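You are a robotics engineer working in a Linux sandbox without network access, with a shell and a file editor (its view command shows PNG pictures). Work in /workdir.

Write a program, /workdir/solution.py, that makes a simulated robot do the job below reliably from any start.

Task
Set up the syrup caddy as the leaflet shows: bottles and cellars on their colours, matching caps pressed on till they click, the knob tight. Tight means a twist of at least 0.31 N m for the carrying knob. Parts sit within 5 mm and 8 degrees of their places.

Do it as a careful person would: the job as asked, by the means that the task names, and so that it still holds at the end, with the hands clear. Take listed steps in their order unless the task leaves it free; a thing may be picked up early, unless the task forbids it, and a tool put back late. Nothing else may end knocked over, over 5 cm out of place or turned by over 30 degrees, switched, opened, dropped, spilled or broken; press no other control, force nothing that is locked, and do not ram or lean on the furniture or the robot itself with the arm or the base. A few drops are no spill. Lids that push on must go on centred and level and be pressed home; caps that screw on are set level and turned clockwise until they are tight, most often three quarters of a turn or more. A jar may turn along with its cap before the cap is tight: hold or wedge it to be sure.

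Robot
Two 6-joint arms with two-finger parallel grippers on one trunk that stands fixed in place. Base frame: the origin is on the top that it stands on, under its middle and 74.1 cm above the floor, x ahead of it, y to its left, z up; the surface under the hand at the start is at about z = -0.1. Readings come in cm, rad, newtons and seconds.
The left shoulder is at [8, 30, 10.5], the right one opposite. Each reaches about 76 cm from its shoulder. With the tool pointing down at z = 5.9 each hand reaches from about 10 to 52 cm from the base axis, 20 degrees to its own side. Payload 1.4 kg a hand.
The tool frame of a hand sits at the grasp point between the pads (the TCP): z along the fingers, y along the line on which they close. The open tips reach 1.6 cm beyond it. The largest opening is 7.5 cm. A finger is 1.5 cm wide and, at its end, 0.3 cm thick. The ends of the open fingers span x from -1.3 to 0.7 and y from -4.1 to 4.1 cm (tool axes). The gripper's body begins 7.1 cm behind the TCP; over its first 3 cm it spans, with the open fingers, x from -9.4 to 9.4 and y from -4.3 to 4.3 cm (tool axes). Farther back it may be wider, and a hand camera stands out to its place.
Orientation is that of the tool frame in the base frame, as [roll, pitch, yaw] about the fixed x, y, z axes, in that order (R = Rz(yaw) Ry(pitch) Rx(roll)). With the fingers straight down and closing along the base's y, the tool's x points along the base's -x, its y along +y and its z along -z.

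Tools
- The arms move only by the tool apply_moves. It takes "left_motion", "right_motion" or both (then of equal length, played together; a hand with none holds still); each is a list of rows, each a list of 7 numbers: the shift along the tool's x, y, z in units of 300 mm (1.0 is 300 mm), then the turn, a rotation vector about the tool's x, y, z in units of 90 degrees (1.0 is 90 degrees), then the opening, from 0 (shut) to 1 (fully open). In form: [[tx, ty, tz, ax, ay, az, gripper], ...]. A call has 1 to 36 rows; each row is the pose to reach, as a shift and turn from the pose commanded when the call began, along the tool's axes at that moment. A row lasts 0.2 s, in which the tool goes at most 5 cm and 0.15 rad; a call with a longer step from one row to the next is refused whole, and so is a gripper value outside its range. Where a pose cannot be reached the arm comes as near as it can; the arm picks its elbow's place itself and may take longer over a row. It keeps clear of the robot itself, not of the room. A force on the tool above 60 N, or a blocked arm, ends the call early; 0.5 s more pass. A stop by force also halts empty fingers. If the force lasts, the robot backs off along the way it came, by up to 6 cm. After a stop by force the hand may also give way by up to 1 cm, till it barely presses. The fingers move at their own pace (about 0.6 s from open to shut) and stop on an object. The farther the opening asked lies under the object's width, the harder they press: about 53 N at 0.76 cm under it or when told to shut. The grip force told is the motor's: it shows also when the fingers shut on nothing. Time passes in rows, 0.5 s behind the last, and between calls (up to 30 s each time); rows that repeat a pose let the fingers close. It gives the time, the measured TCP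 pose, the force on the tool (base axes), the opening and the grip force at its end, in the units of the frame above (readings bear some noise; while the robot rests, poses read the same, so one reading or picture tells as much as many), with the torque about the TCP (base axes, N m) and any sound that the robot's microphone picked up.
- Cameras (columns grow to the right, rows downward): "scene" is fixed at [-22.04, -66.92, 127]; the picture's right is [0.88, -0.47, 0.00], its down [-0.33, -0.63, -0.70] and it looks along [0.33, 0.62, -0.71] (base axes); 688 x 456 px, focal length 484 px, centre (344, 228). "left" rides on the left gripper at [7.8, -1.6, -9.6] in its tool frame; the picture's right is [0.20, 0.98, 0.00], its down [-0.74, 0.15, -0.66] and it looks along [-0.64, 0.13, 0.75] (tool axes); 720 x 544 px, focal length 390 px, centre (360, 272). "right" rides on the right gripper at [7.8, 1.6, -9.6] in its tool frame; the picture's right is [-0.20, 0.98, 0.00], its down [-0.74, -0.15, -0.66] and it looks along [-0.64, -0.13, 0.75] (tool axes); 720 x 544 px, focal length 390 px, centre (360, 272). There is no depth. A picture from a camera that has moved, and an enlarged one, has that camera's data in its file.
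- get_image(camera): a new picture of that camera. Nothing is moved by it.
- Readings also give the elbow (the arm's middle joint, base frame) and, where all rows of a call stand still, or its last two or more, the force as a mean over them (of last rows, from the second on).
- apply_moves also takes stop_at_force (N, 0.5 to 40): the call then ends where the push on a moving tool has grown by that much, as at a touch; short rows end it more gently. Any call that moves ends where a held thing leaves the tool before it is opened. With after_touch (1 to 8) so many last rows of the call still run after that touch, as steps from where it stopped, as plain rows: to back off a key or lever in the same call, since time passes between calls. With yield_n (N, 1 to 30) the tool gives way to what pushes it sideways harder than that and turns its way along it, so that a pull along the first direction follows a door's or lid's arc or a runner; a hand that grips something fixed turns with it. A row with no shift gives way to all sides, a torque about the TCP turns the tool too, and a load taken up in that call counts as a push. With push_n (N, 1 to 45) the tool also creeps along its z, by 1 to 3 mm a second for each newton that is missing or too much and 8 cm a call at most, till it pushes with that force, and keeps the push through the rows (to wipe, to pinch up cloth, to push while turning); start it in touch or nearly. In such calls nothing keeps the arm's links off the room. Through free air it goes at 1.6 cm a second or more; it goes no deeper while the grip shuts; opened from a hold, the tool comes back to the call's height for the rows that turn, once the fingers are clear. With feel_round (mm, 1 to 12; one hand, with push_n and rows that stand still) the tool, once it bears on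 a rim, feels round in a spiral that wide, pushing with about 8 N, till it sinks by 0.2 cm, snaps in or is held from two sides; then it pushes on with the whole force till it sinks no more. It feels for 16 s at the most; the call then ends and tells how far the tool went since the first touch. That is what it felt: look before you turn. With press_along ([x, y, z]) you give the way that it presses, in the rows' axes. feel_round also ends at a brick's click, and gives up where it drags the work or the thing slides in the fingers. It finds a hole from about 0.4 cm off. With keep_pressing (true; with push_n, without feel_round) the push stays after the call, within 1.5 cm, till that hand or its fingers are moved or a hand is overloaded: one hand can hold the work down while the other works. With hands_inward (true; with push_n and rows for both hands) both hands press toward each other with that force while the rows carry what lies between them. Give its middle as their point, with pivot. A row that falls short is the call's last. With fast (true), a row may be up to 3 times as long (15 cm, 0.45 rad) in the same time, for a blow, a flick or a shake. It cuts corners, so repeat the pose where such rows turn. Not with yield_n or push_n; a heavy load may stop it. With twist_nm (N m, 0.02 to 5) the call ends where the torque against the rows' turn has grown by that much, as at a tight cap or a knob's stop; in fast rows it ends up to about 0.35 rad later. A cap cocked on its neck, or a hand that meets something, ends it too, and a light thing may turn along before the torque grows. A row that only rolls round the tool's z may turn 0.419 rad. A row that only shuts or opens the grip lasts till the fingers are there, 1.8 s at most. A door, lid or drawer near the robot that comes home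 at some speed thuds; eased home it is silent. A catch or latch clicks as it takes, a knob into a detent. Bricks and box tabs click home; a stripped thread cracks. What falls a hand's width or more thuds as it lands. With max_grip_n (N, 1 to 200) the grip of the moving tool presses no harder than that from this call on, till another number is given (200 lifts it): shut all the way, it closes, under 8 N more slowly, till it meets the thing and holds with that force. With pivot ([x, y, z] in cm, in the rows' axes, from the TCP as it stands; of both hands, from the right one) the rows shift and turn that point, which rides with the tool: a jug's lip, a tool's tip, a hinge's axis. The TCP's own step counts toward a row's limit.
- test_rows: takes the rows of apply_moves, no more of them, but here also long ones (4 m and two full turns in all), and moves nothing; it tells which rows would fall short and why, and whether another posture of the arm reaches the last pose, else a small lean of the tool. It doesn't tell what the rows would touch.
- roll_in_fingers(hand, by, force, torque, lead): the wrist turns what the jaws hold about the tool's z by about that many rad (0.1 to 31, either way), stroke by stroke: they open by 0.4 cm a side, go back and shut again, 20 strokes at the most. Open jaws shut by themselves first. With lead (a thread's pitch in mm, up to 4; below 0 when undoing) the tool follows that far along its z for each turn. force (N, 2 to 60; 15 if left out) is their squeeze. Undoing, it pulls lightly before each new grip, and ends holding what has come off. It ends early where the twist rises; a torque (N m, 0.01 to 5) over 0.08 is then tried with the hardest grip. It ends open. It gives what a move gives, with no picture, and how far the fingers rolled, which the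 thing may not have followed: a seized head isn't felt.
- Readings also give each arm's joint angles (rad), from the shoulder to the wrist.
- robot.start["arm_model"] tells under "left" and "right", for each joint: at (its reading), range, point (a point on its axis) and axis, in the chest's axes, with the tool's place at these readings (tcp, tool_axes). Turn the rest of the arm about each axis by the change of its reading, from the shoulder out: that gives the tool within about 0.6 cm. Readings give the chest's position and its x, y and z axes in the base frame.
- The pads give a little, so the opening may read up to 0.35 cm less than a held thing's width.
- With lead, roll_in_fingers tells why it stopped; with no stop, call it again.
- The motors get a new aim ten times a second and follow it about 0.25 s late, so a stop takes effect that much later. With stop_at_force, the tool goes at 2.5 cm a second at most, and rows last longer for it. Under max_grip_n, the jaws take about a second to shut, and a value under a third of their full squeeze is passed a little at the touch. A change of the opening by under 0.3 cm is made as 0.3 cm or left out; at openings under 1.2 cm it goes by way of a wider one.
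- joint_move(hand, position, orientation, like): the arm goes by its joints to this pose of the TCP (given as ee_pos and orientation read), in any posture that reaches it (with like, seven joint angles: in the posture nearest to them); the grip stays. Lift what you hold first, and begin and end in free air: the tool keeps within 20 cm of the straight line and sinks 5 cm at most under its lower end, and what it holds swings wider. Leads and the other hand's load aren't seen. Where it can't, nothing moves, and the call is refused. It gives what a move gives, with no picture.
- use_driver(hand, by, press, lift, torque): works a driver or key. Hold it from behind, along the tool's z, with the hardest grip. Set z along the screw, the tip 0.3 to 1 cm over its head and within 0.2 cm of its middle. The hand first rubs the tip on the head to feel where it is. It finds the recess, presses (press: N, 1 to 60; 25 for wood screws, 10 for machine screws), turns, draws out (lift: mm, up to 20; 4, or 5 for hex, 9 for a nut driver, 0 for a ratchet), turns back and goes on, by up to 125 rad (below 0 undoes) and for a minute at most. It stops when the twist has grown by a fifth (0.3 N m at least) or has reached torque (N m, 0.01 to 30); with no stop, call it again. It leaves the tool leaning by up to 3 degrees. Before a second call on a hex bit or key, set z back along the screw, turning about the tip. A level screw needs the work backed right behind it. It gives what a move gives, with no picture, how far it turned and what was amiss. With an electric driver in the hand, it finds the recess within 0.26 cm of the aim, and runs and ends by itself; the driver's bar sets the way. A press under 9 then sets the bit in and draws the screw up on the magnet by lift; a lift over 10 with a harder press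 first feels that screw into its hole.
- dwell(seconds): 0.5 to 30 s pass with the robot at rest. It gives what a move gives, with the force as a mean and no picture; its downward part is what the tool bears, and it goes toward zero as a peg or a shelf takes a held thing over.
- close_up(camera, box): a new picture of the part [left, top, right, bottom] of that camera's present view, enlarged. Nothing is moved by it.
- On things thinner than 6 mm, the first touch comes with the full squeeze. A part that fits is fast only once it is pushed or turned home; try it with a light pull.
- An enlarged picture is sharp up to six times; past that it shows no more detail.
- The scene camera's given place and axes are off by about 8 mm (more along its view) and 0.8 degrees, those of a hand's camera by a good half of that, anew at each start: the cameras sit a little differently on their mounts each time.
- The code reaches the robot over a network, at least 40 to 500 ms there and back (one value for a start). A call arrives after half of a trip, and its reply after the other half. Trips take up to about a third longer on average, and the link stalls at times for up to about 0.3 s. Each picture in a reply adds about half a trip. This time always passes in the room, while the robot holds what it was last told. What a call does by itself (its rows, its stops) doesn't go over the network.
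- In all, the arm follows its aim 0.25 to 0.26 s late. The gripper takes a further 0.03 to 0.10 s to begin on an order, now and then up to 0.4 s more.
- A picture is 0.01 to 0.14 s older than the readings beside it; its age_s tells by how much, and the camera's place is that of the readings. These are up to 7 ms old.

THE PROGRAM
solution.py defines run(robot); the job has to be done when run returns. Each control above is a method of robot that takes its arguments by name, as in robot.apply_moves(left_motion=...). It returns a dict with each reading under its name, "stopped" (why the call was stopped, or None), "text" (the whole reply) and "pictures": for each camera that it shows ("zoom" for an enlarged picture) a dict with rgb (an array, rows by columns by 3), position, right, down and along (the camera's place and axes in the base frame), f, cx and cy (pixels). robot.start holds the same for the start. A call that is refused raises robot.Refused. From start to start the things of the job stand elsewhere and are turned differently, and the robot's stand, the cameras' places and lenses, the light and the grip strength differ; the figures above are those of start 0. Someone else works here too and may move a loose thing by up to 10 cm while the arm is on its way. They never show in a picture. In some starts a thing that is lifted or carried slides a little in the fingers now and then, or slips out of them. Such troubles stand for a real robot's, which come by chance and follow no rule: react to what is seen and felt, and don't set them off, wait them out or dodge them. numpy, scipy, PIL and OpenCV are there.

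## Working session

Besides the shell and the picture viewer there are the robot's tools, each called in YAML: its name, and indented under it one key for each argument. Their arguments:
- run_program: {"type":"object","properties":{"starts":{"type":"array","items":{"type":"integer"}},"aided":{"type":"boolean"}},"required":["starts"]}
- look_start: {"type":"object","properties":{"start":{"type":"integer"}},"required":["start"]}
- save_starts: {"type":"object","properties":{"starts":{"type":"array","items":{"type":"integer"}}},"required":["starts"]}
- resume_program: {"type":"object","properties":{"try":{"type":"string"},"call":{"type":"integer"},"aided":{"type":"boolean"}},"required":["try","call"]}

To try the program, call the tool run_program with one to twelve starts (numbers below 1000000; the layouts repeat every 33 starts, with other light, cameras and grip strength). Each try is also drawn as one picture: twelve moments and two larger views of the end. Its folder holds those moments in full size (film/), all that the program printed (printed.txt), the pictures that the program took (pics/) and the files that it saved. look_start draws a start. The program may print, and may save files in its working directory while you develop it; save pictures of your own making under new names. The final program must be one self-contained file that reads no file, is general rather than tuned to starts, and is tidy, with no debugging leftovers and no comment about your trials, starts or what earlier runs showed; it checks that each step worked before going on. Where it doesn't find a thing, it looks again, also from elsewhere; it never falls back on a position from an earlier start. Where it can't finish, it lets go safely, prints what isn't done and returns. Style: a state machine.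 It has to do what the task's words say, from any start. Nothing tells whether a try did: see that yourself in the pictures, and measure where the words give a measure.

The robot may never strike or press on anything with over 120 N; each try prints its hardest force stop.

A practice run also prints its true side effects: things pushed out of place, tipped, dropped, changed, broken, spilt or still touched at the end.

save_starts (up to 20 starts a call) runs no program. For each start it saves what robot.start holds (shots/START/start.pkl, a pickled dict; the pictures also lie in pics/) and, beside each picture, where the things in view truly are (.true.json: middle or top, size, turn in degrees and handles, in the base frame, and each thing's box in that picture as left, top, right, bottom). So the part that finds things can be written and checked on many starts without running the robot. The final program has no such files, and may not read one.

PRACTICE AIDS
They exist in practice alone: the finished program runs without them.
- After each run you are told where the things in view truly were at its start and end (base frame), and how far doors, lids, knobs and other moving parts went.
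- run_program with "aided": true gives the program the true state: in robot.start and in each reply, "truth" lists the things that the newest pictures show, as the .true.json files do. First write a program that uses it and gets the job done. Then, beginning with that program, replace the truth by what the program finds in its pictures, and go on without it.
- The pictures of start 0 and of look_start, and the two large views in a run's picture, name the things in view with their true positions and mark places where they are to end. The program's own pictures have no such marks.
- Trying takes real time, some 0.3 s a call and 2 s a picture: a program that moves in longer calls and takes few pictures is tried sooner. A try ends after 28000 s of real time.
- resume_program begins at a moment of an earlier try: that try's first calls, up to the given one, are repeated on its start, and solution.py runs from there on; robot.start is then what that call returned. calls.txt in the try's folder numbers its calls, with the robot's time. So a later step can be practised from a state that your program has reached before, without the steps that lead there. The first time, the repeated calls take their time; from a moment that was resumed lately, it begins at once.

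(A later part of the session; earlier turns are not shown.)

```bash
cd /workdir/dev; cat p4_scene.py p5_arm.py
```

```text
from p3_calib import *  # DEV


# --------------------------------------------------------------- the scene

class Thing:
    """One part of the caddy. Its landmark is None while it is held or not found."""

    def __init__(self, name, shape, rest=TRAY_FLOOR, unevenness=(0.03, 0.15)):
        self.name, self.shape, self.rest, self.unevenness = name, shape, rest, unevenness
        self.rim = TRAY_RIMS[not name.endswith(("cap", "bottle", "cellar"))]
        self.mark, self.held = None, False
        self.last_seen = None                       # where it was when it got lost
        self.placed, self.fastened = False, False   # on the caddy; screwed tight or clicked home there

    @property
    def pose(self):
        return self.mark.pose

    def rests_at(self, pose, shifted, turned, unevenness=None):
        """From now on it is expected at the pose, give or take so many cm and degrees on the level."""
        height, lean = unevenness or self.unevenness
        self.mark, self.held = Landmark(pose, spread((shifted, shifted, height), (lean, lean, turned))), False

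    def lose(self, pose):
        self.mark, self.held, self.placed, self.last_seen = None, False, False, pose


def make_things():
    """The caddy's base, its plate and the other parts, the easiest to tell apart first."""
    return ([Thing("caddy", caddy_shape(), BASE_HEIGHT, (0.02, 0.05)),
             Thing("guide plate", plate_shape(), TRAY_RIBS, (0.25, 2.0))]
            + [Thing(colour + " cap", cap_shape(colour)) for colour in PAINT]
            + [Thing(colour + " bottle", bottle_shape(colour)) for colour in PAINT]
            + [Thing("knob", knob_shape()), Thing("sign", sign_shape(), unevenness=(0.05, 2.0)),
               Thing("short spacer", spacer_shape(SHORT_SPACER)), Thing("long spacer", spacer_shape(LONG_SPACER)),
               Thing("black cellar", cellar_shape()), Thing("white cellar", cellar_shape())])


class Chart:
    """What several shots show on level planes over the table."""

    STEP, CORNER, SIZE = 0.17, np.array([8.0, -66.0]), (330, 750)

    def __init__(self, shots):
        self.shots, self.maps = [(shot, shot.view.free(shot.own_hand())) for shot in shots], {}
        self.xy = np.moveaxis(np.indices(self.SIZE), 0, -1) * self.STEP + self.CORNER

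    def blur(self, image, cm):
        return cv2.GaussianBlur(image, (0, 0), cm / self.STEP)

    def ring_response(self, image, r):
        """How well the image's edges run round each point at this radius."""
        dy, dx = np.gradient(self.blur(image, 0.7 * self.STEP), axis=(0, 1))
        power = (dx * dx + dy * dy).sum(-1) + (1.5 + 0.007 * image.sum(-1)) ** 2
        offset = np.arange(-int(r / self.STEP) - 2, int(r / self.STEP) + 3)
        place = offset[None] + 1j * offset[:, None]
        ring = np.exp(-(np.abs(place) - r / self.STEP) ** 2 / 0.8)
        ring = ring / ring.sum() * np.exp(2j * np.angle(place))
        return (cv2.filter2D((dx * dx - dy * dy).sum(-1) / power, -1, ring.real)
                + cv2.filter2D(2 * (dx * dy).sum(-1) / power, -1, ring.imag))

    def response(self, image, paint, r):
        if paint in PAINT:
            return has_paint(image, paint).astype(np.float32)
        if paint:
            grey = image.mean(-1)
            return np.clip(3 * (grey - self.blur(grey, 0.6)) / (grey + 30), 0, 1)
        return self.ring_response(image, r)

    def clue_map(self, clue):
        if clue not in self.maps:
            paint, r, z = clue
            total, weights = np.zeros((2,) + self.SIZE, np.float32)
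            for shot, free in self.shots:
                camera = shot.camera()
                xy = self.xy + r * unit(camera[:2, 3] - self.xy) if paint and r else self.xy
                unturn = inverse(camera)
                points = xy @ unturn[:3, :2].T + unturn[:3, 2] * z + unturn[:3, 3]
                uv = shot.view.project(points).astype(np.float32)
                pixel = (points * points).sum(-1) / (shot.view.f * max(camera[2, 3] - z, 1.0))
                weight = cv2.remap(free, uv, None, cv2.INTER_LINEAR) * np.minimum(0.15 / pixel, 1) ** 2
                if weight.max() < 0.1:
                    continue
                part = ndimage.find_objects((weight > 0.03).astype(int))[0]
                image = shot.view.sample(uv[part])
                if min(image.shape[:2]) > 8:
                    total[part] += weight[part] * cv2.dilate(self.response(image, paint, r), np.ones((3, 3)))
                    weights[part] += weight[part]
            mean = total / (weights + 0.15)
            if paint:
                mean = self.blur(mean ** 2, 0.2) - self.blur(mean ** 2, 2.0) if r else self.blur(mean ** 2, 0.7)
            self.maps[clue] = mean
        return self.maps[clue]

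    def candidates(self, clues, symmetry, z, taken=(), count=8):
        """The most likely poses of a thing with these clues that stands at this height, outside the taken circles."""
        best, heading = np.full(self.SIZE, -1.0, np.float32), np.zeros(self.SIZE)
        for yaw in np.arange(0, max(symmetry, 0.01), 3 * DEG):
            score = 0
            for (paint, r, height), at in clues:
                row, column = apply(turn(2, yaw), at)[:2] / self.STEP
                score += cv2.warpAffine(self.clue_map((paint, r, round(z + height, 2))),
                                        np.array([[1, 0, -column], [0, 1, -row]]), self.SIZE[::-1])
            heading[score > best], best = yaw, np.maximum(best, score)
        poses = []
        for centre, radius in taken:
            best[np.linalg.norm(self.xy - centre, axis=-1) < radius] = -1
        for _ in range(count):
            k = np.unravel_index(best.argmax(), self.SIZE)
            if best[k] > 0.12 * len(clues):
                poses.append(shift(*self.xy[k], z) @ turn(2, heading[k]))
            best[np.linalg.norm(self.xy - self.xy[k], axis=-1) < 1.5] = -1
        return poses


class Scene:
    """The things on the table, kept up to date from the shots."""

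    GOOD = 0.55     # the share of a shape's edges that has to show

    def __init__(self, start):
        self.calibration = Calibration(start)
        things = make_things()
        self.things = {thing.name: thing for thing in things}
        self.caddy, self.plate = things[:2]
        self.caddy.placed, self.caddy.rim = True, None
        self.adrift = False     # the caddy, with all on it, is not where it was

    def resting(self):
        return [thing for thing in self.things.values() if thing.mark]

    def missing(self):
        return [thing for thing in self.things.values() if not thing.mark and not thing.held]

    def assembly(self):
        return [thing for thing in self.resting() if thing.placed]

    def blockers(self, shot, skip=None, extra=()):
        unturn = inverse(shot.camera())
        return [shot.own_hand(), *extra] + [(thing.shape, unturn @ thing.pose, 0.12)
                                            for thing in self.resting() if thing is not skip]

    def unhidden(self, eye, points):
        """Which points are not behind any thing; points within a thing count as its own."""
        clear = np.ones(len(points), bool)
        for thing in self.resting():
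            local = apply(inverse(thing.pose), np.vstack([points, eye]))
            clear &= ~thing.shape.hides(local[-1], local[:-1], 0.0) | (thing.shape.distance(local[:-1]) < 0.05)
        return clear

    def match(self, shot, thing, pose, covariance, reach, extra=(), rise=0.0):
        """Fit a thing near a pose (in the table's frame); None if too little of it can show there."""
        view, shape = shot.view, thing.shape
        pose = inverse(shot.camera()) @ pose
        distance = np.linalg.norm(apply(pose, shape.middle))
        if distance > 55 or not view.inside(view.project(apply(pose, shape.corners))).any():
            return None
        blockers = self.blockers(shot, thing, extra)
        if len(view.outline(shape, pose, blockers)) < 30:
            return None
        step = max(2.0 * distance / view.f, reach / 8)
        yaw = min(3 * np.sqrt(covariance[5, 5]), 0.2) if shape.symmetry else 0
        offsets = grid(step, reach, reach, rise, yaw=yaw, lever=shape.high[0])
        fit = view.locate(shape, pose, blockers, covariance, offsets, step)
        return fit if fit.seen >= 25 else None

    def follow(self, shot, extra=()):
        """Find the caddy and all on it as one body, so that its hidden parts keep up when it has slid; then each."""
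        old = self.caddy.pose
        whole = Thing("all", Group([(thing.shape, inverse(old) @ thing.pose) for thing in self.assembly()]))
        stayed = self.match(shot, whole, old, spread(0.03, 0.1), 0.0, extra)
        slid = self.match(shot, whole, old, spread((0.6, 0.6, 0.05), (0.15, 0.15, 3)), 1.2, extra)
        trace("follow", *[f and (f.seen, round(float(f.quality), 2), to_vector(inverse(old) @ shot.camera() @ f.pose) / np.r_[1, 1, 1, DEG, DEG, DEG]) for f in (stayed, slid)])  # DEV
        if stayed and slid and slid.seen > 100 and slid.quality > max(0.45, stayed.quality):
            motion = upright(shot.camera() @ slid.pose, 0) @ inverse(upright(old, 0))
            if np.linalg.norm(apply(motion @ old - old, whole.shape.corners), axis=1).max() > 0.3:
                trace("SLID")  # DEV
                self.unsettle(motion=motion)
        return self.observe(shot, self.assembly(), extra)

    def observe(self, shot, things=None, extra=()):
        """Find known things in a shot and learn from them; gives the fits of those that should show."""
        fits, accepted = {}, {}
        for thing in self.resting() if things is None else things:
            doubt = self.calibration.doubt(shot, thing.mark)
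            reach = np.clip(2.5 * np.sqrt(doubt[0, 0] + doubt[1, 1]) + 0.2, 0.35, 1.5)
            fit = self.match(shot, thing, thing.pose, doubt + spread((0.15, 0.15, 0.02), 0.15), reach, extra)
            if fit is None:
                continue
            fits[thing] = fit
            if fit.quality > self.GOOD:
                expected = inverse(shot.camera()) @ thing.pose
                moved = np.linalg.norm((inverse(expected) @ fit.pose)[:2, 3]) > 0.2
                if moved and self.calibration.surprise(fit, expected, doubt) > 30:
                    trace("renewed", thing.name, (inverse(expected) @ fit.pose)[:3, 3], fit.quality)  # DEV
                    if fit.quality < 0.7 or fit.seen < 50:
                        continue
                    thing.rests_at(thing.pose, 0.5, 3)
                accepted[thing.mark] = fit
        self.calibration.add(shot, accepted)
        return fits

    def review(self, fits, wanted=None):
        """Give up the places of things that should show in a shot and do not; True if all is as it was."""
        lost = [thing for thing, fit in fits.items() if not thing.placed
                and (fit.quality < 0.45 if thing is wanted else fit.quality < 0.3 and fit.seen > 60)]
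        for thing in lost:
            thing.lose(thing.pose)
        members = [fit for thing, fit in fits.items() if thing.placed]
        seen = sum(fit.seen for fit in members)
        self.adrift |= seen > 120 and sum(fit.seen * fit.quality for fit in members) < 0.4 * seen
        trace("review", [(t.name, f.seen, round(float(f.quality), 2)) for t, f in fits.items() if f.quality < 0.6], seen, seen and sum(fit.seen * fit.quality for fit in members) / seen)  # DEV
        return not self.adrift and not lost

    def support(self, thing, pose, shots):
        """How well the shots bear out that the thing is at about this pose, and the pose they give."""
        height, lean = thing.unevenness
        covariance = spread((0.5, 0.5, height + 0.15), (lean + 0.5, lean + 0.5, 3))
        fits = [(shot, self.match(shot, thing, pose, covariance, 0.6)) for shot in shots]
        fits = [(shot.camera() @ fit.pose, fit) for shot, fit in fits if fit]
        weights = np.array([fit.seen * fit.quality ** 3 for _, fit in fits])
        if weights.sum() < 1:
            return 0.0, pose
        mean = weights @ np.array([to_vector(inverse(pose) @ place) for place, _ in fits]) / weights.sum()
        score = weights.sum() / (sum(fit.seen * fit.quality ** 2 for _, fit in fits) + 10)
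        return score, pose @ from_vector(mean)

    def find(self, thing, chart):
        """Search the chart for a thing; gives its pose or None."""
        taken = [(other.pose[:2, 3], other.shape.high[1] + min(thing.shape.high[1], 1.0)) for other in self.resting()]
        shots = [shot for shot, _ in chart.shots]
        results = [(0.0, None, 0.0)]
        for z in dict.fromkeys([thing.rest] if thing.last_seen is None else [thing.rest, TRAY_FLOOR, 0.0]):
            for pose in chart.candidates(thing.shape.clues, thing.shape.symmetry, z, taken):
                if results[-1][0] < 0.72:
                    results.append((*self.support(thing, pose, shots), z))
        trace("find", thing.name, [(round(float(r[0]), 2), r[1][:2, 3].round(1).tolist()) for r in results[1:]])  # DEV
        score, pose, z = max(results, key=lambda result: result[0])
        return upright(pose, z) if score > self.GOOD else None

    def sight_caddy(self, shot):
        """Find the bare caddy in one shot, however poorly the arm is known, and learn from it."""
        caddy, view, camera = self.caddy, shot.view, shot.camera()
        best = Fit(None)
        for pose in Chart([shot]).candidates(caddy.shape.clues, 2 * np.pi, BASE_HEIGHT, count=3):
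            fit = Fit(inverse(camera) @ pose)
            for reach in (22, 12, 5):
                fit = view.fit(caddy.shape, fit.pose, [shot.own_hand()], spread(3, 8), reach=reach)
            best = fit if fit.seen >= 100 and fit.quality > best.quality else best
        trace("sight caddy", best.quality, best.seen)  # DEV
        if best.quality < 0.65 or lean_of(camera @ best.pose) > 15 * DEG:
            return False
        if not caddy.mark or self.calibration.surprise(best, inverse(camera) @ caddy.pose,
                                                       self.calibration.doubt(shot, caddy.mark)) > 30:
            trace("new caddy mark", (camera @ best.pose)[:3, 3])  # DEV
            caddy.rests_at(upright(camera @ best.pose, BASE_HEIGHT), 5, 15)
        self.calibration.add(shot, {caddy.mark: best})
        return True

    def find_assembly(self, shots):
        """Search the shots for the caddy with all that is on it."""
        members, old = self.assembly(), self.caddy.pose
        offsets = [inverse(old) @ thing.pose for thing in members]
        clues = [((paint, r, round(z + offset[2, 3], 1)), apply(offset, at))
                 for thing, offset in zip(members, offsets) for (paint, r, z), at in thing.shape.clues]
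        anchor = self.plate if self.plate.placed else self.caddy
        best = self.GOOD, old
        for pose in Chart(shots).candidates(clues, 2 * np.pi, BASE_HEIGHT, count=3):
            self.unsettle(motion=pose @ inverse(self.caddy.pose))
            for _ in range(2):
                place = self.support(anchor, anchor.pose, shots)[1] @ inverse(anchor.pose) @ self.caddy.pose
                self.unsettle(motion=upright(place, BASE_HEIGHT) @ inverse(self.caddy.pose))
            scores = [self.support(thing, thing.pose, shots)[0] for thing in (anchor, self.caddy, members[-1])]
            trace("assembly", self.caddy.pose[:2, 3], yaw_of(self.caddy.pose) / DEG, scores, true_of("caddy"))  # DEV
            best = max(best, (np.mean(scores), self.caddy.pose), key=lambda result: result[0])
        self.unsettle(0.4, 3.0, best[1] @ inverse(self.caddy.pose))
        self.adrift = best[1] is old
        for shot in [] if self.adrift else shots:
            self.observe(shot, members)

    def find_load(self, shot, thing, pose):
        """Fit a held thing that was at this pose in the tool frame; it may have slid or swung between the pads."""
        view, expected = shot.view, inverse(shot.model.eye()) @ pose
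        firm = self.match(shot, thing, shot.camera() @ expected, spread(0.1, (0.7, 0.7, 1.5)), 0.4)
        if firm is None:
            return None
        pad = inverse(pose) @ shift(*PAD)
        loose = adjoint(pad) @ spread((0.6, 0.1, 0.8), (0.7, 8.0, 1.5)) @ adjoint(pad).T
        offsets = pad @ grid(0.15, x=1.2, z=1.5, pitch=16 * DEG, lever=thing.shape.reach) @ inverse(pad)
        slid = view.locate(thing.shape, expected, self.blockers(shot), loose, offsets, 0.15)
        trace("in hand", *[(f.seen, round(float(f.quality), 2), to_vector(inverse(expected @ pad) @ f.pose @ pad) / np.r_[1, 1, 1, DEG, DEG, DEG]) for f in (firm, slid)], true_of(thing.name))  # DEV
        return slid if slid.seen > 0.6 * firm.seen and slid.quality > max(firm.quality + 0.08, self.GOOD) else firm

    def brightness(self, thing, shots):
        """How light the near side of a cellar looks."""
        levels = []
        for shot in shots:
            camera = shot.camera()
            bearing = np.arctan2(*(camera[:2, 3] - thing.pose[:2, 3])[::-1])
            side = [(1.55 * np.cos(bearing + a), 1.55 * np.sin(bearing + a), z)
                    for a in (-0.6, -0.3, 0, 0.3, 0.6) for z in (1.5, 2.5, 3.5, 4.5)]
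            points = apply(inverse(camera), thing.pose[:3, 3] + side)
            points = points[shot.view.visible(points, self.blockers(shot, thing))]
            if len(points):
                levels.extend(shot.view.sample(shot.view.project(points)[None])[0].mean(1))
        return np.median(levels) if levels else np.nan

    def search_table(self, things, shots):
        """Search the shots for things that are not known, and learn from those that are found."""
        chart, found = Chart(shots), []
        for thing in things:
            pose = self.find(thing, chart)
            if pose is not None:
                thing.rests_at(pose, 0.4, 3, None if thing.last_seen is None else (0.3, 2.0))
                found.append(thing)
        dark, light = self.things["black cellar"], self.things["white cellar"]
        if (dark in found or light in found) and all(cellar.mark and not cellar.placed for cellar in (dark, light)):
            if self.brightness(dark, shots) > self.brightness(light, shots):
                dark.mark, light.mark = light.mark, dark.mark
            trace("cellars", [self.brightness(t, shots) for t in (dark, light) if t.mark])  # DEV
        for shot in shots:
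            self.observe(shot, found)

    def unsettle(self, shifted=0.15, turned=1.0, motion=np.eye(4)):
        """The caddy was touched: it and all on it may have moved a little, or by this motion."""
        for thing in self.assembly():
            thing.rests_at(motion @ thing.pose, shifted, turned, None if thing is self.caddy else (0.05, 0.5))
from p4_scene import *  # DEV


# ---------------------------------------------------------------- the arms

class Trouble(Exception):
    """A step did not work; the job looks at the table again and goes on from what it finds."""


class Arm:
    """Moves one arm by its joint angles, and knows what it holds."""

    ROW_UNITS = np.r_[[30.0] * 3, [np.pi / 2] * 3]
    STIFFNESS = np.array([80.0, 80.0, 80.0, 10.0, 10.0, 10.0])  # N m per rad
    SIDESTEP = np.array([0.6, 0, 0, 0, 0.8, 0.8]) * DEG         # takes up the friction of the level joints

    def __init__(self, robot, hand, model):
        self.robot, self.hand, self.model, self.chain = robot, hand, model, model.chain
        self.reply = robot.start
        self.aim = self.joints()
        self.opening = FULL_OPENING
        self.load, self.load_pose = None, None      # the thing in the fingers, and its pose in the tool frame
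        self.news = ""                              # all that the robot has told since the last part was taken

    def joints(self):
        return self.chain.solve(read_pose(self.reply, self.hand))

    def lag(self):
        return self.aim - self.joints()

    def tool(self):
        return self.model.tool(self.joints(), self.lag())

    def width(self):
        return self.reply[self.hand + "_gripper_width"]

    def force(self):
        return np.array(self.reply[self.hand + "_force"])

    def twist(self):
        """The torque (N m) with which a clockwise turn about the vertical is resisted."""
        return self.reply[self.hand + "_ft_torque"][2]

    def shoot(self):
        picture = self.robot.get_image(camera=self.hand)["pictures"][self.hand]
        keep(self, picture)  # DEV
        return Shot(picture, self.model, self.aim, self.width())

    def play(self, path, **options):
        """Command these joint angles, a row each; False if the robot ended the motion early."""
        path = np.clip(path, self.chain.low + 0.003, self.chain.high - 0.003)
        while len(path):
            moves = to_vector(inverse(self.chain.forward(self.aim)) @ self.chain.forward(path[:36]))
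            count = np.argmax(np.r_[np.linalg.norm(moves[:, 3:], axis=1) > 2.7, True])
            rows = np.c_[moves[:count] / self.ROW_UNITS, np.full(count, self.opening / FULL_OPENING)]
            self.reply = self.robot.apply_moves(**{self.hand + "_motion": rows.tolist()}, **options)
            heard(self)  # DEV
            self.news += self.reply["text"]
            if self.reply["stopped"]:
                self.aim = self.joints()
                return False
            self.aim, path = path[count - 1], path[count:]
        return True

    def rows(self, nodes, pace):
        """Rows from the present aim through the nodes, at most pace cm a row, easing in and out."""
        nodes = np.vstack([self.aim, nodes])
        at = np.linspace(0, len(nodes) - 1, 8 * len(nodes) - 7)
        dense = np.array([np.interp(at, np.arange(len(nodes)), joint) for joint in nodes.T]).T
        poses = self.chain.forward(dense)
        moves = to_vector(inverse(poses[:-1]) @ poses[1:])
        length = np.maximum(np.linalg.norm(moves[:, :3], axis=1), 30 * np.linalg.norm(moves[:, 3:], axis=1)) + 1e-6
        gone = np.cumsum(length) - length / 2
        pace = np.minimum(np.repeat(np.broadcast_to(pace, len(nodes) - 1), 8), 4.0)
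        rows = np.r_[0, np.cumsum(length / np.minimum(pace, np.sqrt(0.1 + 2 * np.minimum(gone, length.sum() - gone))))]
        ticks = np.linspace(0, rows[-1], int(rows[-1]) + 2)[1:]
        return np.array([np.interp(ticks, rows, joint) for joint in dense.T]).T

    def move(self, nodes, pace):
        if not self.play(self.rows(nodes, pace)):
            raise Trouble(self.reply["stopped"])

    def line(self, T, start, end):
        """The joint angles along a vertical line, from so far above T to so far above it."""
        return self.model.joints_for(shift(z=np.linspace(start, end, int(abs(end - start)) + 2)) @ T)

    def pressing(self, path, force):
        """The aims at which the soft joints follow the path while the pads press straight down with this force."""
        nudged = np.asarray(path)[:, None] + np.vstack([np.zeros(6), 1e-4 * np.eye(6)])
        metres = apply(self.chain.forward(nudged), PAD)[..., 2] / 100
        return path - force * (metres[:, 1:] - metres[:, :1]) / 1e-4 / self.STIFFNESS

    def rise(self, height, pace=1.5):
        """Go straight up from the present aim, as far as the joints allow."""
        path = self.line(self.model.tool(self.aim), 0, height)
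        path = path + self.aim - path[0]
        allowed = np.cumprod(self.model.room(path[1:]) > min(0.0, self.model.room(self.aim))).sum()
        self.move(path[:allowed + 1], pace)

    def restate_aim(self):
        """After a stop the robot's aim is not known exactly: give it anew, in free air."""
        q = np.clip(self.joints(), self.chain.low + 0.03, self.chain.high - 0.03)
        T = self.chain.forward(q)
        self.reply = self.robot.joint_move(hand=self.hand, position=T[:3, 3].tolist(),
                                           orientation=Rotation.from_matrix(T[:3, :3]).as_euler("xyz").tolist(),
                                           like=self.reply[self.hand + "_joint angles"])
        heard(self)  # DEV
        self.aim = q

    def miss(self, T, point):
        return apply(self.tool(), point) - apply(T, point)

    def settle(self, T, point, tolerance, tries=5):
        """Come down to T, always the same way, till the point on the tool is where it should be on the level."""
        path = self.line(T, 0.7, 0)
        lag = np.clip(self.lag(), -0.1, 0.1)
        for k in range(tries):
            miss = self.miss(T, point)
            trace("   settle", miss, self.lag() / DEG)  # DEV
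            if np.hypot(*miss[:2]) < tolerance and abs(miss[2]) < 0.2:
                break
            lag = lag + (self.lag() - lag) / max(k, 1) * (k > 0)
            self.move(np.vstack([path[0] + self.SIDESTEP, path[-1]]) + lag, (0.7, 0.3))

    def open(self, opening):
        self.opening, self.load = min(opening, FULL_OPENING), None
        self.play([self.aim])

    def shut(self, force):
        self.opening = 0.0
        self.play([self.aim] * 3, max_grip_n=force)
```

```bash
cd /workdir/dev; cat p6_plan.py; cat devtools.py mock.py tr.sh
```

```text
from p5_arm import *  # DEV


# ---------------------------------------------------------------- planning

class Step:
    """One part of the leaflet: its seat in the frame of the part that takes it, and how it gets there."""

    def __init__(self, name, mate, seat, gates, play, grips, slide=0.0, finish=None):
        self.name, self.mate, self.seat = name, mate, shift(*seat)
        # The heights over the seat at which it meets its mate, and at which it has only so much play.
        self.mouth, self.gate, self.play = gates[0] - seat[2], gates[-1] - seat[2], play
        self.grips = grips      # height and width of each way to hold it, and the side if that matters
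        self.slide = slide      # how far it may slide down the post by itself
        self.finish = finish    # how it is fastened on its seat: "screw" or "press"


POST = (POST_TOP, POST_SHOULDER)
SYRUPS = ("green", "blue", "red", "yellow")
STEPS = [
    Step("short spacer", "caddy", (0, 0, 0), POST, 0.06, [(1.6, 2.6), (2.1, 2.6)], slide=7.0),
    Step("guide plate", "caddy", (0, 0, SHORT_SPACER), POST, 0.04, [(2.0, 2.6)], slide=4.0),
    *[Step(colour + " cellar", "guide plate", (*SPOTS[colour], -SHORT_SPACER), [PLATE_THICKNESS], 0.12,
           [(4.9, 3.0), (6.6, 2.7)]) for colour in ("black", "white")],
    Step("long spacer", "caddy", (0, 0, SHORT_SPACER + PLATE_HUB), POST, 0.06, [(4.5, 2.6)], slide=2.0),
    Step("knob", "caddy", (0, 0, KNOB_SEAT), [POST_TOP], 0.06, [(2.7, 3.6)], finish="screw"),
    *[Step(colour + " bottle", "guide plate", (*SPOTS[colour], -SHORT_SPACER), [PLATE_THICKNESS], 0.1,
           [(6.0, 4.6), (9.1, 2.9)]) for colour in SYRUPS],
    *[Step(colour + " cap", colour + " bottle", (0, 0, CAP_SEAT), [BOTTLE_HEIGHT], 0.08,
           [(1.2, 3.8), (1.6, 3.8)], finish="press") for colour in SYRUPS],
    Step("sign", "caddy", (0, SLOT_Y, 0), [SLOT_TOP], 0.08, [(6.2, 0.4, 0), (6.9, 0.4, 0), (6.2, 6.0, 90)]),
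]

HOVER = 1.0         # how far over its first gate a part is lined up
SLACK = 1.5         # how much wider than a part the fingers open
STROKE = 60 * DEG   # how far the knob is turned with one grip
SIGN_LEAN = 7 * DEG


def grip_pose(height, yaw, tilt):
    """The tool in the frame of an upright thing that it holds at this height."""
    return shift(z=height) @ hand_turn(yaw, tilt) @ shift(*-PAD)


class Grasp:
    """How an arm takes a part and sets it in: the tool's poses in the part's frame and in its seat's."""

    def __init__(self, score, arm=None, width=None, taking=None, setting=None, clear=None, slide=None):
        self.score, self.arm, self.width, self.taking, self.setting = score, arm, width, taking, setting
        self.clear = clear      # the rise that takes the open fingers clear of the part
        self.slide = slide      # the height over the seat at which the fingers have to let go
        self.relay = None       # where the part is to be set down on the way, for another grasp


class Planner:
    """Finds postures and paths that keep clear of the things, the other arm and what stands round them."""

    FAR = 4.0       # clearances beyond this are all alike
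    STANDS = np.array([(0, 0, 2, 7), (6, 30, 2, 7), (6, -30, 2, 7), (6, 30, 10, 6), (6, -30, 10, 6)])

    def __init__(self, scene, arms, start):
        self.scene, self.arms = scene, arms
        self.random = np.random.default_rng(0)
        self.views = {arm: View(start["pictures"][arm.hand]) for arm in arms}
        # Until the table is surveyed the hands stay high and near: planes, with the allowed side positive.
        self.walls = np.array([(0, 0, 1, -16.5), (-1, 0, 0, 42), (0, -1, 0, 46), (0, 1, 0, 48)], float)
        self.footprints = collections.defaultdict(list)     # where things have stood, by the rim of their tray
        self.trays, self.bare = [], []                      # the trays' outlines; spots where the table is bare

    def fence(self):
        """Keep to the room over the things: the leaflet stands behind them, and anything may lie beside them."""
        for thing in self.scene.resting():
            strayed = not thing.placed and thing.pose[2, 3] < TRAY_FLOOR / 2
            rim = None if thing.placed or strayed else thing.rim
            self.footprints[rim].extend(apply(thing.pose, thing.shape.corners)[:, :2])
            self.bare += [thing.pose[:2, 3]] * int(strayed)
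        everything = np.vstack(list(self.footprints.values()))
        behind = [np.r_[-x, -y, 0.36, 2.5 - offset] / 1.06 for x, y, offset in ConvexHull(everything).equations if x > 0.8]
        self.walls = np.array(behind + [(0, -1, 0, max(46, everything[:, 1].max() + 14)),
                                        (0, 1, 0, max(48, 16 - everything[:, 1].min()))])
        self.trays = [(ConvexHull(points).equations, rim) for rim, points in self.footprints.items() if rim]

    def off_trays(self, points):
        """How far the points lie outside the things of each tray."""
        return [(points[:, :2] @ edges[:, :2].T + edges[:, 2]).max(1) for edges, _ in self.trays]

    def ground(self, points):
        """How high the ground may be: a tray's floor among its things, its rim round them, cloths farther out."""
        heights = [np.interp(away, (0.1, 0.7, 5, 12), (TRAY_FLOOR, rim, rim, 5))
                   for away, (_, rim) in zip(self.off_trays(points), self.trays)]
        heights += [np.interp(np.linalg.norm(points[:, :2] - spot, axis=1), (4, 12), (0, 5)) for spot in self.bare]
        return np.min(heights, 0) if heights else 0.0

    def links(self, frames):
        """Spheres along the arm's links, the upper arm's first."""
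        at = [frame[..., None, :3, 3] for frame in frames[:4]]
        return np.concatenate([at[k] + np.linspace(1 / n, 1, n)[:, None] * (at[k + 1] - at[k])
                               for k, n in enumerate((5, 6, 2))], -2)

    def hand(self, arm, opening):
        """Spheres (x, y, z, radius) that cover the hand with its motor and camera, in the tool frame."""
        camera = apply(arm.model.mount, (0, 0, -1.1))
        skin = hand_shape(round(opening, 1)).skin()
        return np.vstack([np.linspace((-4.4, 0, -10, 2.9), (-4.4, 0, -17.5, 2.9), 4), np.r_[camera, 1.9],
                          np.linspace((-1.5, 0, -12, 1), np.r_[camera, 1], 6), np.c_[skin, np.zeros(len(skin))]])

    def spheres(self, arm, q):
        """A few large spheres round a whole arm."""
        frames = arm.model.frames(q)
        hand = np.array([(-4.4, 0, -7.5, 7.5), (-1, 0, -1.5, 5.5), (3, 0, -11, 3.5), (8.6, 0, -10.5, 3.7)])
        links = self.links(frames)
        return np.vstack([np.c_[links, np.full(len(links), 4.5)], np.c_[apply(frames[4], hand[:, :3]), hand[:, 3]]])

    def clearance(self, arm, q, opening=None, ignore=()):
        """The least gap round the arm at each of these joint angles; with an opening given, the hand is empty."""
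        local = self.hand(arm, max(arm.width(), arm.opening) if opening is None else opening)
        if arm.load and opening is None:
            skin = apply(arm.load_pose, arm.load.shape.skin())
            local = np.vstack([local, np.c_[skin, np.zeros(len(skin))]])
        batches = np.array_split(np.reshape(q, (-1, 6)), np.size(q) // 900 + 1)
        return np.concatenate([self.gaps(arm, batch, local, ignore) for batch in batches]).reshape(np.shape(q)[:-1])

    def gaps(self, arm, q, local, ignore):
        """The least gaps round the forearm and these spheres on the tool."""
        frames = arm.model.frames(q)
        points = np.concatenate([apply(frames[4], local[:, :3]), self.links(frames)[:, 5:]], 1)
        radii = np.r_[local[:, 3], np.full(8, 3.8)]
        gaps = np.minimum(((points @ self.walls[:, :3].T + self.walls[:, 3]).min(-1) - radii).min(1), self.FAR)
        low, high = (points - radii[:, None]).min(1) - self.FAR, (points + radii[:, None]).max(1) + self.FAR

        def narrow(lowest, highest, distance):
            poses = np.flatnonzero(((low < highest) & (high > lowest)).all(1))
            reach = (radii + self.FAR)[:, None]
            pose, point = np.nonzero(((points[poses] < highest + reach) & (points[poses] > lowest - reach)).all(-1))
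            if len(pose):
                np.minimum.at(gaps, poses[pose], distance(points[poses[pose], point]) - radii[point])

        narrow(np.full(3, -99), np.array([99, 99, 3]), lambda p: p[:, 2] - self.ground(p) + 0.6)
        others = [self.spheres(other, other.aim) + (0, 0, 0, 2) for other in self.arms
                  if other is not arm and other not in ignore]
        for *centre, radius in np.vstack([self.STANDS] + others):
            narrow(np.subtract(centre, radius), np.add(centre, radius),
                   lambda p: np.linalg.norm(p - centre, axis=1) - radius)
        for thing in self.scene.resting():
            if thing not in ignore:
                corners = apply(thing.pose, thing.shape.corners)
                narrow(corners.min(0), corners.max(0), lambda p: thing.shape.distance(apply(inverse(thing.pose), p)))
        for thing in self.scene.missing() + (self.scene.assembly() if self.scene.adrift else []):
            pose = thing.pose if thing.mark else thing.last_seen
            if pose is not None:
                radius, top = 10 + thing.shape.high[0], thing.shape.high[2] + (pose[2, 3] if thing.mark else 1.5)
                narrow(pose[:3, 3] - radius, pose[:3, 3] + radius + top * UP,
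                       lambda p: np.maximum(np.linalg.norm(p[:, :2] - pose[:2, 3], axis=1) - radius, p[:, 2] - top))
        return gaps

    def route(self, arm, goal):
        """Joint angles from the arm's aim to the goal, and the clearance at each; None if there is no way."""
        nodes, checked = np.array([arm.aim, goal]), {}
        ends = self.clearance(arm, nodes)
        ends = np.minimum(0.8 * ends, ends - 0.1)

        def free(path, gaps, berth):
            away = np.linalg.norm((path[:, None] - nodes[:2]) * JOINT_LEVERS, axis=-1)
            return (gaps >= np.minimum((ends + 0.02 * berth ** 2 * away).min(1), berth)).all()

        vias = np.vstack([arm.line(arm.model.tool(q), 0, 19)[4::4] for q in nodes])
        for count, berth in ((40, 2.0), (160, 2.0), (400, 1.7), (800, 1.4), (900, 1.0)):
            vias = np.clip(vias, arm.chain.low + 0.08, arm.chain.high - 0.08)
            nodes = np.vstack([nodes, vias[self.clearance(arm, vias) > berth]])
            lengths = np.linalg.norm((nodes[:, None] - nodes) * JOINT_LEVERS, axis=-1)
            costs = 3 + lengths + lengths ** 2 * len(nodes) / 2000   # among many nodes, short legs are the safer bet
            for leg, result in checked.items():
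                costs[leg] *= free(*result, berth)
            while len(checked) < 15 + count / 3:
                before = dijkstra(costs, indices=0, return_predecessors=True)[1]
                order = [1]
                while before[order[0]] >= 0:
                    order.insert(0, before[order[0]])
                legs = list(zip(order, order[1:]))
                if not legs:
                    break
                leg = max(set(legs) - set(checked), key=lambda leg: lengths[leg], default=None)
                if leg is None:
                    return [np.concatenate(part) for part in zip(*[checked[leg] for leg in legs])]
                path = np.linspace(*nodes[list(leg)], int(lengths[leg] / 1.5) + 2)[1:]
                checked[leg] = path, self.clearance(arm, path)
                costs[leg] *= free(*checked[leg], berth)
            postures = arm.aim + self.random.uniform(-0.5, 1.5, (count, 1)).clip(0, 1) * (goal - arm.aim)
            nudges = shift(*self.random.normal((0, 0, 6), 6, (count, 3)).T * self.random.uniform(0.3, 1.3, count))
            vias = arm.chain.solve(nudges @ arm.chain.forward(postures)) + self.random.normal(0, 0.04, (count, 6))
        return None

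    def try_travel(self, arm, goal):
        route = self.route(arm, goal)
        if route:
            arm.move(route[0], np.clip(1.3 * ndimage.minimum_filter1d(route[1], 3), 1.0, 4.0))
        return bool(route)

    def travel(self, arm, goal):
        if not self.try_travel(arm, goal):
            raise Trouble("there is no free way for the %s arm" % arm.hand)

    def park(self, arm):
        """Draw the arm back and swing it out of the other one's way."""
        outward = np.sign(arm.chain.foot[1]) * np.linspace(80, -20, 11) * DEG
        poses = shift(*arm.chain.foot) @ turn(2, outward) @ shift(19, 0, 23) @ hand_turn(0, 25 * DEG)
        postures = arm.chain.solve(poses)
        posture = postures[np.minimum(self.clearance(arm, postures), 2.5).argmax()]
        if np.abs(posture - arm.aim).max() > 0.01:
            self.travel(arm, posture)

    def sight(self, arm, cameras, points, distance):
        """How well each camera pose shows each point, as far as the hand leaves the view free."""
        view, local = self.views[arm], apply(inverse(cameras), points)
        free = view.free((hand_shape(round(arm.width(), 1)), inverse(arm.model.eye()), 0.4))
        uv = np.clip(view.project(local), 0, view.size - 1).astype(int)
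        shown = free[uv[..., 1], uv[..., 0]] * view.inside(uv, 15)
        away = np.linalg.norm(local, axis=-1)
        steep = (cameras[:, None, 2, 3] - points[:, 2]) / away
        return shown * np.minimum(distance / away, 1) ** 2 * np.clip(steep / 0.7, 0, 1) ** 2

    def look(self, arm, points, weights, distance, earlier=()):
        """Take a shot of as much of the points as can be, from another side than the earlier shots."""
        postures = self.random.uniform((-1.9, -1.2, 0.5, 0.6, -1.0, -1.9), (1.9, 1.0, 2.6, 1.45, 1.0, 1.9), (90000, 6))
        tools = arm.chain.forward(postures + arm.model.errors[:6])
        within = ((tools[:, :, 3] @ self.walls.T).min(1) > 3.5) & (np.abs(tools[:, 2, 3] - 19) < 11)
        postures, cameras = postures[within], tools[within] @ arm.model.mount
        merit = 1 - 0.0012 * np.linalg.norm((postures - arm.aim) * JOINT_LEVERS, axis=1)
        for shot in earlier:
            apart = (cameras - shot.camera()) ** 2
            merit *= 1 - 0.35 * (np.exp(-apart[:, :, 3].sum(1) / 200) + np.exp(-apart[:, :, :3].sum((1, 2)) / 2))
        some = points[self.random.choice(len(points), 24, p=weights / weights.sum())]
        order = np.argsort(-merit * self.sight(arm, cameras, some, distance).sum(1))[:300]
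        order = order[(self.clearance(arm, postures[order]) > 2.2) & (arm.model.room(postures[order]) > 0.03)][:25]
        cameras = arm.model.tool(postures[order]) @ arm.model.eye()
        scores = [merit[k] * (sight * self.scene.unhidden(camera[:3, 3], points)) @ weights
                  for k, camera, sight in zip(order, cameras, self.sight(arm, cameras, points, distance))]
        for k in np.argsort(scores)[::-1][:3]:
            if scores[k] > 0 and self.try_travel(arm, postures[order[k]]):
                return arm.shoot()
        raise Trouble("the %s hand's camera cannot get a view" % arm.hand)

    def rate(self, arm, poses, heights, opening, thing):
        """How well the open hand can stand at each height over each pose."""
        q = arm.model.joints_for(shift(z=heights) @ poses[..., None, :, :])
        room = arm.model.room(q)
        gaps, usable = np.full(room.shape, -9.0), room.min(-1) > 0.02
        if usable.any():
            gaps[usable] = self.clearance(arm, q[usable], opening, [thing, *self.arms])
        return (np.interp(gaps, (-9, 0.2, 0.3, 0.7, 1.5), (-99, -10, -2, -0.4, 0)) + 3 * np.minimum(room - 0.12, 0)
                - 0.3 * np.abs(q[..., 4]) - 0.04 * np.abs(q[..., 5]))

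    def screened(self, arm, poses, point):
        """How much the things on the caddy stand between the hand's camera, at each pose, and a point."""
        cameras = apply(poses, arm.model.mount[:3, 3])[..., None, :]
        sight = point + np.linspace(0.15, 0.8, 8)[:, None] * (cameras - point)
        gaps = [thing.shape.distance(apply(inverse(thing.pose), sight)) for thing in self.scene.assembly()]
        return np.interp(np.min(gaps, (0, -1)), (0, 1.5), (0.8, 0))

    def grasp(self, step, thing, seat):
        """The best way to take a thing and set it on this seat."""
        best = Grasp(-99)
        tilts = np.arange(-40, 54, 4) * DEG
        awkward = np.interp(tilts / DEG, (-40, -12, -4, 10, 52), (3.0, 1.5, 0.25, 0.0, 0.75))
        symmetry = 2 * np.pi if thing.placed else thing.shape.symmetry
        for (rank, (height, width, *side)), arm in itertools.product(enumerate(step.grips), self.arms):
            if best.score > -0.5 * rank:
                break
            yaws = (side[0] + np.array([0, 180]) if side else np.arange(0, 360, 7.5)) * DEG
            grips = grip_pose(height, yaws, tilts[:, None])
            clear = thing.shape.high[2] - height + 2.0
            heights = np.linspace(0, step.mouth + HOVER, int(step.mouth / 1.5) + 3)
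            taking = self.rate(arm, thing.pose @ grips, np.linspace(0, clear, 4), width + SLACK, thing).min(-1)
            if taking.max() < max(best.score, -9):
                continue
            setting = self.rate(arm, seat @ grips, heights, width + SLACK, thing)
            setting = np.minimum.accumulate(setting[..., ::-1], -1)[..., ::-1] - 0.08 * heights
            setting = setting[..., heights <= step.slide]
            slides, setting = heights[setting.argmax(-1)], setting.max(-1)
            if step.finish == "screw":
                setting = np.min([np.roll(setting, k, 1) for k in range(round(STROKE / yaws[1]) + 1)], 0)
            if step.seat[:2, 3].any() and not thing.placed:
                lined_up = shift(z=heights[-1]) @ seat
                setting -= self.screened(arm, lined_up @ grips, apply(lined_up, thing.shape.middle))
            scores = taking[:, :, None] + setting[:, None, :] - awkward[:, None, None] - 0.5 * rank
            if symmetry:
                scores -= 99 * (np.abs(wrap(yaws[:, None] - yaws, symmetry)) > 0.01)
            t, a, b = np.unravel_index(scores.argmax(), scores.shape)
            if scores[t, a, b] > best.score:
                best = Grasp(scores[t, a, b], arm, width, grips[t, a], grips[t, b], clear, slides[t, b])
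                best.note = '%s rank %d score %.2f tilt %d take %.2f set %.2f slide %.1f' % (arm.hand, rank, best.score, round(tilts[t] / DEG), taking[t, a], setting[t, b], slides[t, b])  # DEV
        return best

    def free_spots(self):
        """Places on the bare table in front of the caddy, well away from the trays."""
        x, y = self.scene.caddy.pose[:2, 3]
        points = np.array(list(itertools.product(np.arange(20, max(x, 21), 3), y + np.arange(-4, 5, 4), [0.5])))
        gaps = np.min([thing.shape.distance(apply(inverse(thing.pose), points)) for thing in self.scene.resting()]
                      + [away - 4 for away in self.off_trays(points)], 0)
        return [shift(*points[k, :2]) for k in np.argsort(np.abs(gaps - 7))[:3] if gaps[k] > 4]

    def plan(self, step, thing):
        """The grasp for a step; where no good one leads straight to the seat, a part that stands goes by a relay."""
        seat = thing.pose if thing.placed else self.scene.things[step.mate].pose @ step.seat
        best, mark = self.grasp(step, thing, seat), thing.mark
        if best.score < -3 and not thing.placed and not thing.shape.symmetry:
            leg = Step(step.name, None, (0, 0, 0), [1.0], 0.0, step.grips)
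            for spot in self.free_spots():
                self.bare.append(spot[:2, 3])
                first = self.grasp(leg, thing, spot)
                thing.rests_at(spot, 0.1, 1)
                first.score = min(first.score, self.grasp(step, thing, seat).score) - 1.5
                first.relay, thing.mark = spot, mark
                best = max(best, first, key=lambda grasp: grasp.score)
        if best.score < -7:
            raise Trouble("no hand can take the %s to its place" % thing.name)
        return best
# development aids (not part of the final program)
import pickle, time as _time, builtins, io, base64, zlib, copy, sys, os
import numpy as np, cv2
np.set_printoptions(precision=2, suppress=True, linewidth=220)
_LOG=[]; _T0=_time.time(); _STATE={'t':0,'calls':0,'n':0,'truth':{},'file':None,'live':False}
def _fmt(a):
    if isinstance(a,(float,np.floating)): return '%.2f'%a
    return str(a)
def trace(*a):
    line='[%d|%.0f|%.0f] '%(_STATE['calls'],_STATE['t'],_time.process_time())+' '.join(map(_fmt,a))
    if _STATE['live']:
        with open('trace.txt','a') as f: f.write(line+'\n')
    else: print(line)
def heard(arm):
    r=arm.reply; _STATE['t']=r['t']
    extra=[l for l in r['text'].split('\n') if l.strip() and not l.startswith(('left_','right_','chest','t:','stops so far','left joints allow','right joints allow'))]
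    if extra: trace('   heard',extra)
def keep(arm,picture):
    _STATE['n']+=1
    d=dict(hand=arm.hand,aim=arm.aim,width=arm.width(),pic=dict(picture,rgb=cv2.imencode('.png',picture['rgb'])[1]),truth=copy.deepcopy(_STATE['truth']),
           load=arm.load and arm.load.name,load_pose=arm.load_pose,errors=arm.model.errors.copy(),mount=arm.model.mount)
    pickle.dump(d,open('shot_%03d.pkl'%_STATE['n'],'wb')); trace('shot',_STATE['n'],arm.hand)
NAMES={'caddy':'syrup caddy base','yellow bottle':'maple syrup bottle','red bottle':'cherry syrup bottle','blue bottle':'blueberry syrup bottle','green bottle':'apple syrup bottle',
 'white cellar':'small salt cellar','black cellar':'small pepper cellar','guide plate':'guide plate','short spacer':'short spacer','long spacer':'long spacer','sign':'hotcake sign','knob':'carrying knob',
 **{c+' cap':c+' pour cap' for c in('yellow','red','blue','green')}}
def true_of(name):
    t=_STATE['truth'].get(NAMES[name])
    if not t: return None
    p=np.array(t['centre'][:2]+[t['foot_top_z'][0]],float)
    if name=='caddy':
        a=np.radians(t['yaw']); p[:2]-=0.8*np.array([-np.sin(a),np.cos(a)])
    return np.r_[p,t['yaw'],t['tilt']]
class Counting:
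    def __init__(self,robot):
        self._r=robot; self.start=robot.start; self.Refused=robot.Refused; _STATE['live']=True; self._note(robot.start)
    def _note(self,r):
        for t in r.get('truth') or []:
            if 'size' in t: _STATE['truth'][t['name']]=t
    def __getattr__(self,name):
        if name.startswith('_'): raise AttributeError(name)
        def call(**kw):
            _STATE['calls']+=1; r=getattr(self._r,name)(**kw); self._note(r); return r
        return call
class _Pickler(pickle.Pickler):
    def persistent_id(self,o):
        if isinstance(o,Counting): return ('robot',)
        if isinstance(o,type) and _G.get(o.__name__) is o and o.__module__==_G['Job'].__module__: return ('class',o.__name__)
        if type(o).__name__=='View': return ('view',o.f,tuple(o.centre))
        if type(o).__name__=='Step': return ('step',o.name)
        if type(o).__name__=='Shape': return ('shape',self.shapes[id(o)])
def checkpoint(job,label):
    b=io.BytesIO(); p=_Pickler(b); p.shapes={id(t.shape):n for n,t in job.scene.things.items()}
    for arm in job.arms: arm.reply={k:v for k,v in arm.reply.items() if k!='pictures'}
    if label=='next_step':
        for s in job.scene.calibration.shots: s.view=None
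    p.dump((job,label,dict(_STATE))); open('ckpt_%04d.pkl'%_STATE['calls'],'wb').write(b.getvalue()); trace('=====',label,job.step and job.step.name)
    if label in('survey','report'):
        import resource; trace('memory',resource.getrusage(0).ru_maxrss/1024)
def restore(data,robot,g):
    class R: start=None
    shapes={t.name:t.shape for t in g['make_things']()}
    class U(pickle.Unpickler):
        def persistent_load(self,i):
            if i[0]=='robot': return robot
            if i[0]=='class': return g[i[1]]
            if i[0]=='view': return g['View'](dict(rgb=np.zeros((544,720,3),np.uint8),f=i[1],cx=i[2][0]+.5,cy=i[2][1]+.5))
            if i[0]=='step': return next(s for s in g['STEPS'] if s.name==i[1])
            return shapes[i[1]]
    job,label,state=U(io.BytesIO(data)).load(); state.pop('live'); _STATE.update(state)
    return job,label
_G=globals()
for _n in('trace','heard','keep','true_of','checkpoint'): setattr(builtins,_n,globals()[_n])
"""Offline helpers: a kinematic stand-in for the robot, and loading of saved shots."""
import devtools,builtins,pickle,glob,time
builtins.STOP='-'
from p7_job import *
import p7_job
from common import *
from devtools import NAMES
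builtins.checkpoint=lambda job,label: None
class Mock:
    class Refused(Exception): pass
    def __init__(s,n):
        s.start=start(n); s.cmd={h:read_pose(s.start,h) for h in HANDS}; s.r={k:v for k,v in s.start.items() if k!='pictures'}; s.r['text']=''; s.rows=0; s.calls=0
        s.mount={h:inverse(s.cmd[h])@camera_pose(s.start['pictures'][h]) for h in HANDS}; s.held={h:0 for h in HANDS}
    def reply(s):
        for h in HANDS:
            s.r[h+'_ee_pos']=s.cmd[h][:3,3].tolist(); s.r[h+'_orientation']=Rotation.from_matrix(s.cmd[h][:3,:3]).as_euler('xyz').tolist()
        s.calls+=1; s.r['t']=s.rows*.2+s.calls*.65; return dict(s.r)
    def apply_moves(s,**kw):
        for h in HANDS:
            if h+'_motion' in kw:
                R=np.array(kw[h+'_motion']); assert 1<=len(R)<=36; T=s.cmd[h]@from_vector(R[:,:6]*Arm.ROW_UNITS); A=np.concatenate([s.cmd[h][None],T]); D=to_vector(inverse(A[:-1])@A[1:])
                assert np.linalg.norm(D[:,:3],axis=1).max()<5 and np.linalg.norm(D[:,3:],axis=1).max()<.15,(np.linalg.norm(D[:,3:],axis=1).max())
                s.cmd[h]=T[-1]; s.rows+=len(R); s.r[h+'_gripper_width']=max(R[-1,6]*7.5,s.held[h])
        return s.reply()
    def joint_move(s,hand,position,orientation,like): 
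        s.cmd[hand]=read_pose({hand+'_ee_pos':position,hand+'_orientation':orientation},hand); return s.reply()
    def get_image(s,camera):
        C=s.cmd[camera]@s.mount[camera]
        return {'pictures':{camera:dict(s.start['pictures'][camera],position=C[:3,3],right=C[:3,0],down=C[:3,1],along=C[:3,2])}}
def oracle(job,n):
    devtools._STATE['truth']=truth(n)
    for name,t in job.scene.things.items():
        p=true_of(name)
        if p is not None: t.rests_at(shift(p[0],p[1],t.rest)@turn(2,p[3]*DEG),.1,1)
def rundir(run):
    a,_,b=str(run).partition(':'); return glob.glob('/workdir/runs/%03d_start%s'%(int(a),b or '*'))[0]
def load_job(run,call):
    return devtools.restore(open('%s/ckpt_%04d.pkl'%(rundir(run),call),'rb').read(),None,vars(p7_job))
def load_raw(run,n):
    d=pickle.load(open('%s/shot_%03d.pkl'%(rundir(run),n),'rb')); d['pic']['rgb']=cv2.imdecode(d['pic']['rgb'],1); return d
def load_shot(run,n,scene):
    d=load_raw(run,n); s=Shot(d['pic'],scene.calibration.models[d['hand']],d['aim'],d['width']); s.raw=d; devtools._STATE['truth']=d['truth']; return s
def draw(shot,items,scale=2,blockers=None):
    im=cv2.resize(shot.view.rgb[...,::-1].copy(),None,fx=scale,fy=scale,interpolation=cv2.INTER_CUBIC)
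    for shape,pose,col,bl in items:
        rows=shot.view.outline(shape,pose,bl)
        for u in (shot.view.project(apply(pose,rows[:,:3]))+.5)*scale-.5: cv2.circle(im,tuple(np.round(u*16).astype(int)),18,col,-1,cv2.LINE_AA,4)
    return im
def draw_scene(shot,scene,scale=2,extra=()):
    U=inverse(shot.camera()@shot.slip)
    return draw(shot,[(t.shape,U@t.pose,(255,0,255),scene.blockers(shot,t,[(e[0],e[1],0) for e in extra])) for t in scene.resting()]+[(e[0],e[1],(0,255,255),[shot.own_hand()]) for e in extra],scale)
#!/bin/bash
# tr.sh RUN START [from-pattern] : filtered trace
f=$(ls /workdir/runs/$(printf %03d $1)_start$2/trace.txt)
sed -n "/${3:-.}/,\$p" $f | grep -v -e '\] shot' -e settle -e 'stroke True' -e '===== \(next\|release\|insert\|check\|line\|press\)' -e 'review \[\]' | sed 's/np.float64//g; s/array//g; s/  */ /g; s/\([0-9]\.[0-9][0-9]\)[0-9]*/\1/g' | cut -c1-${W:-200}
```

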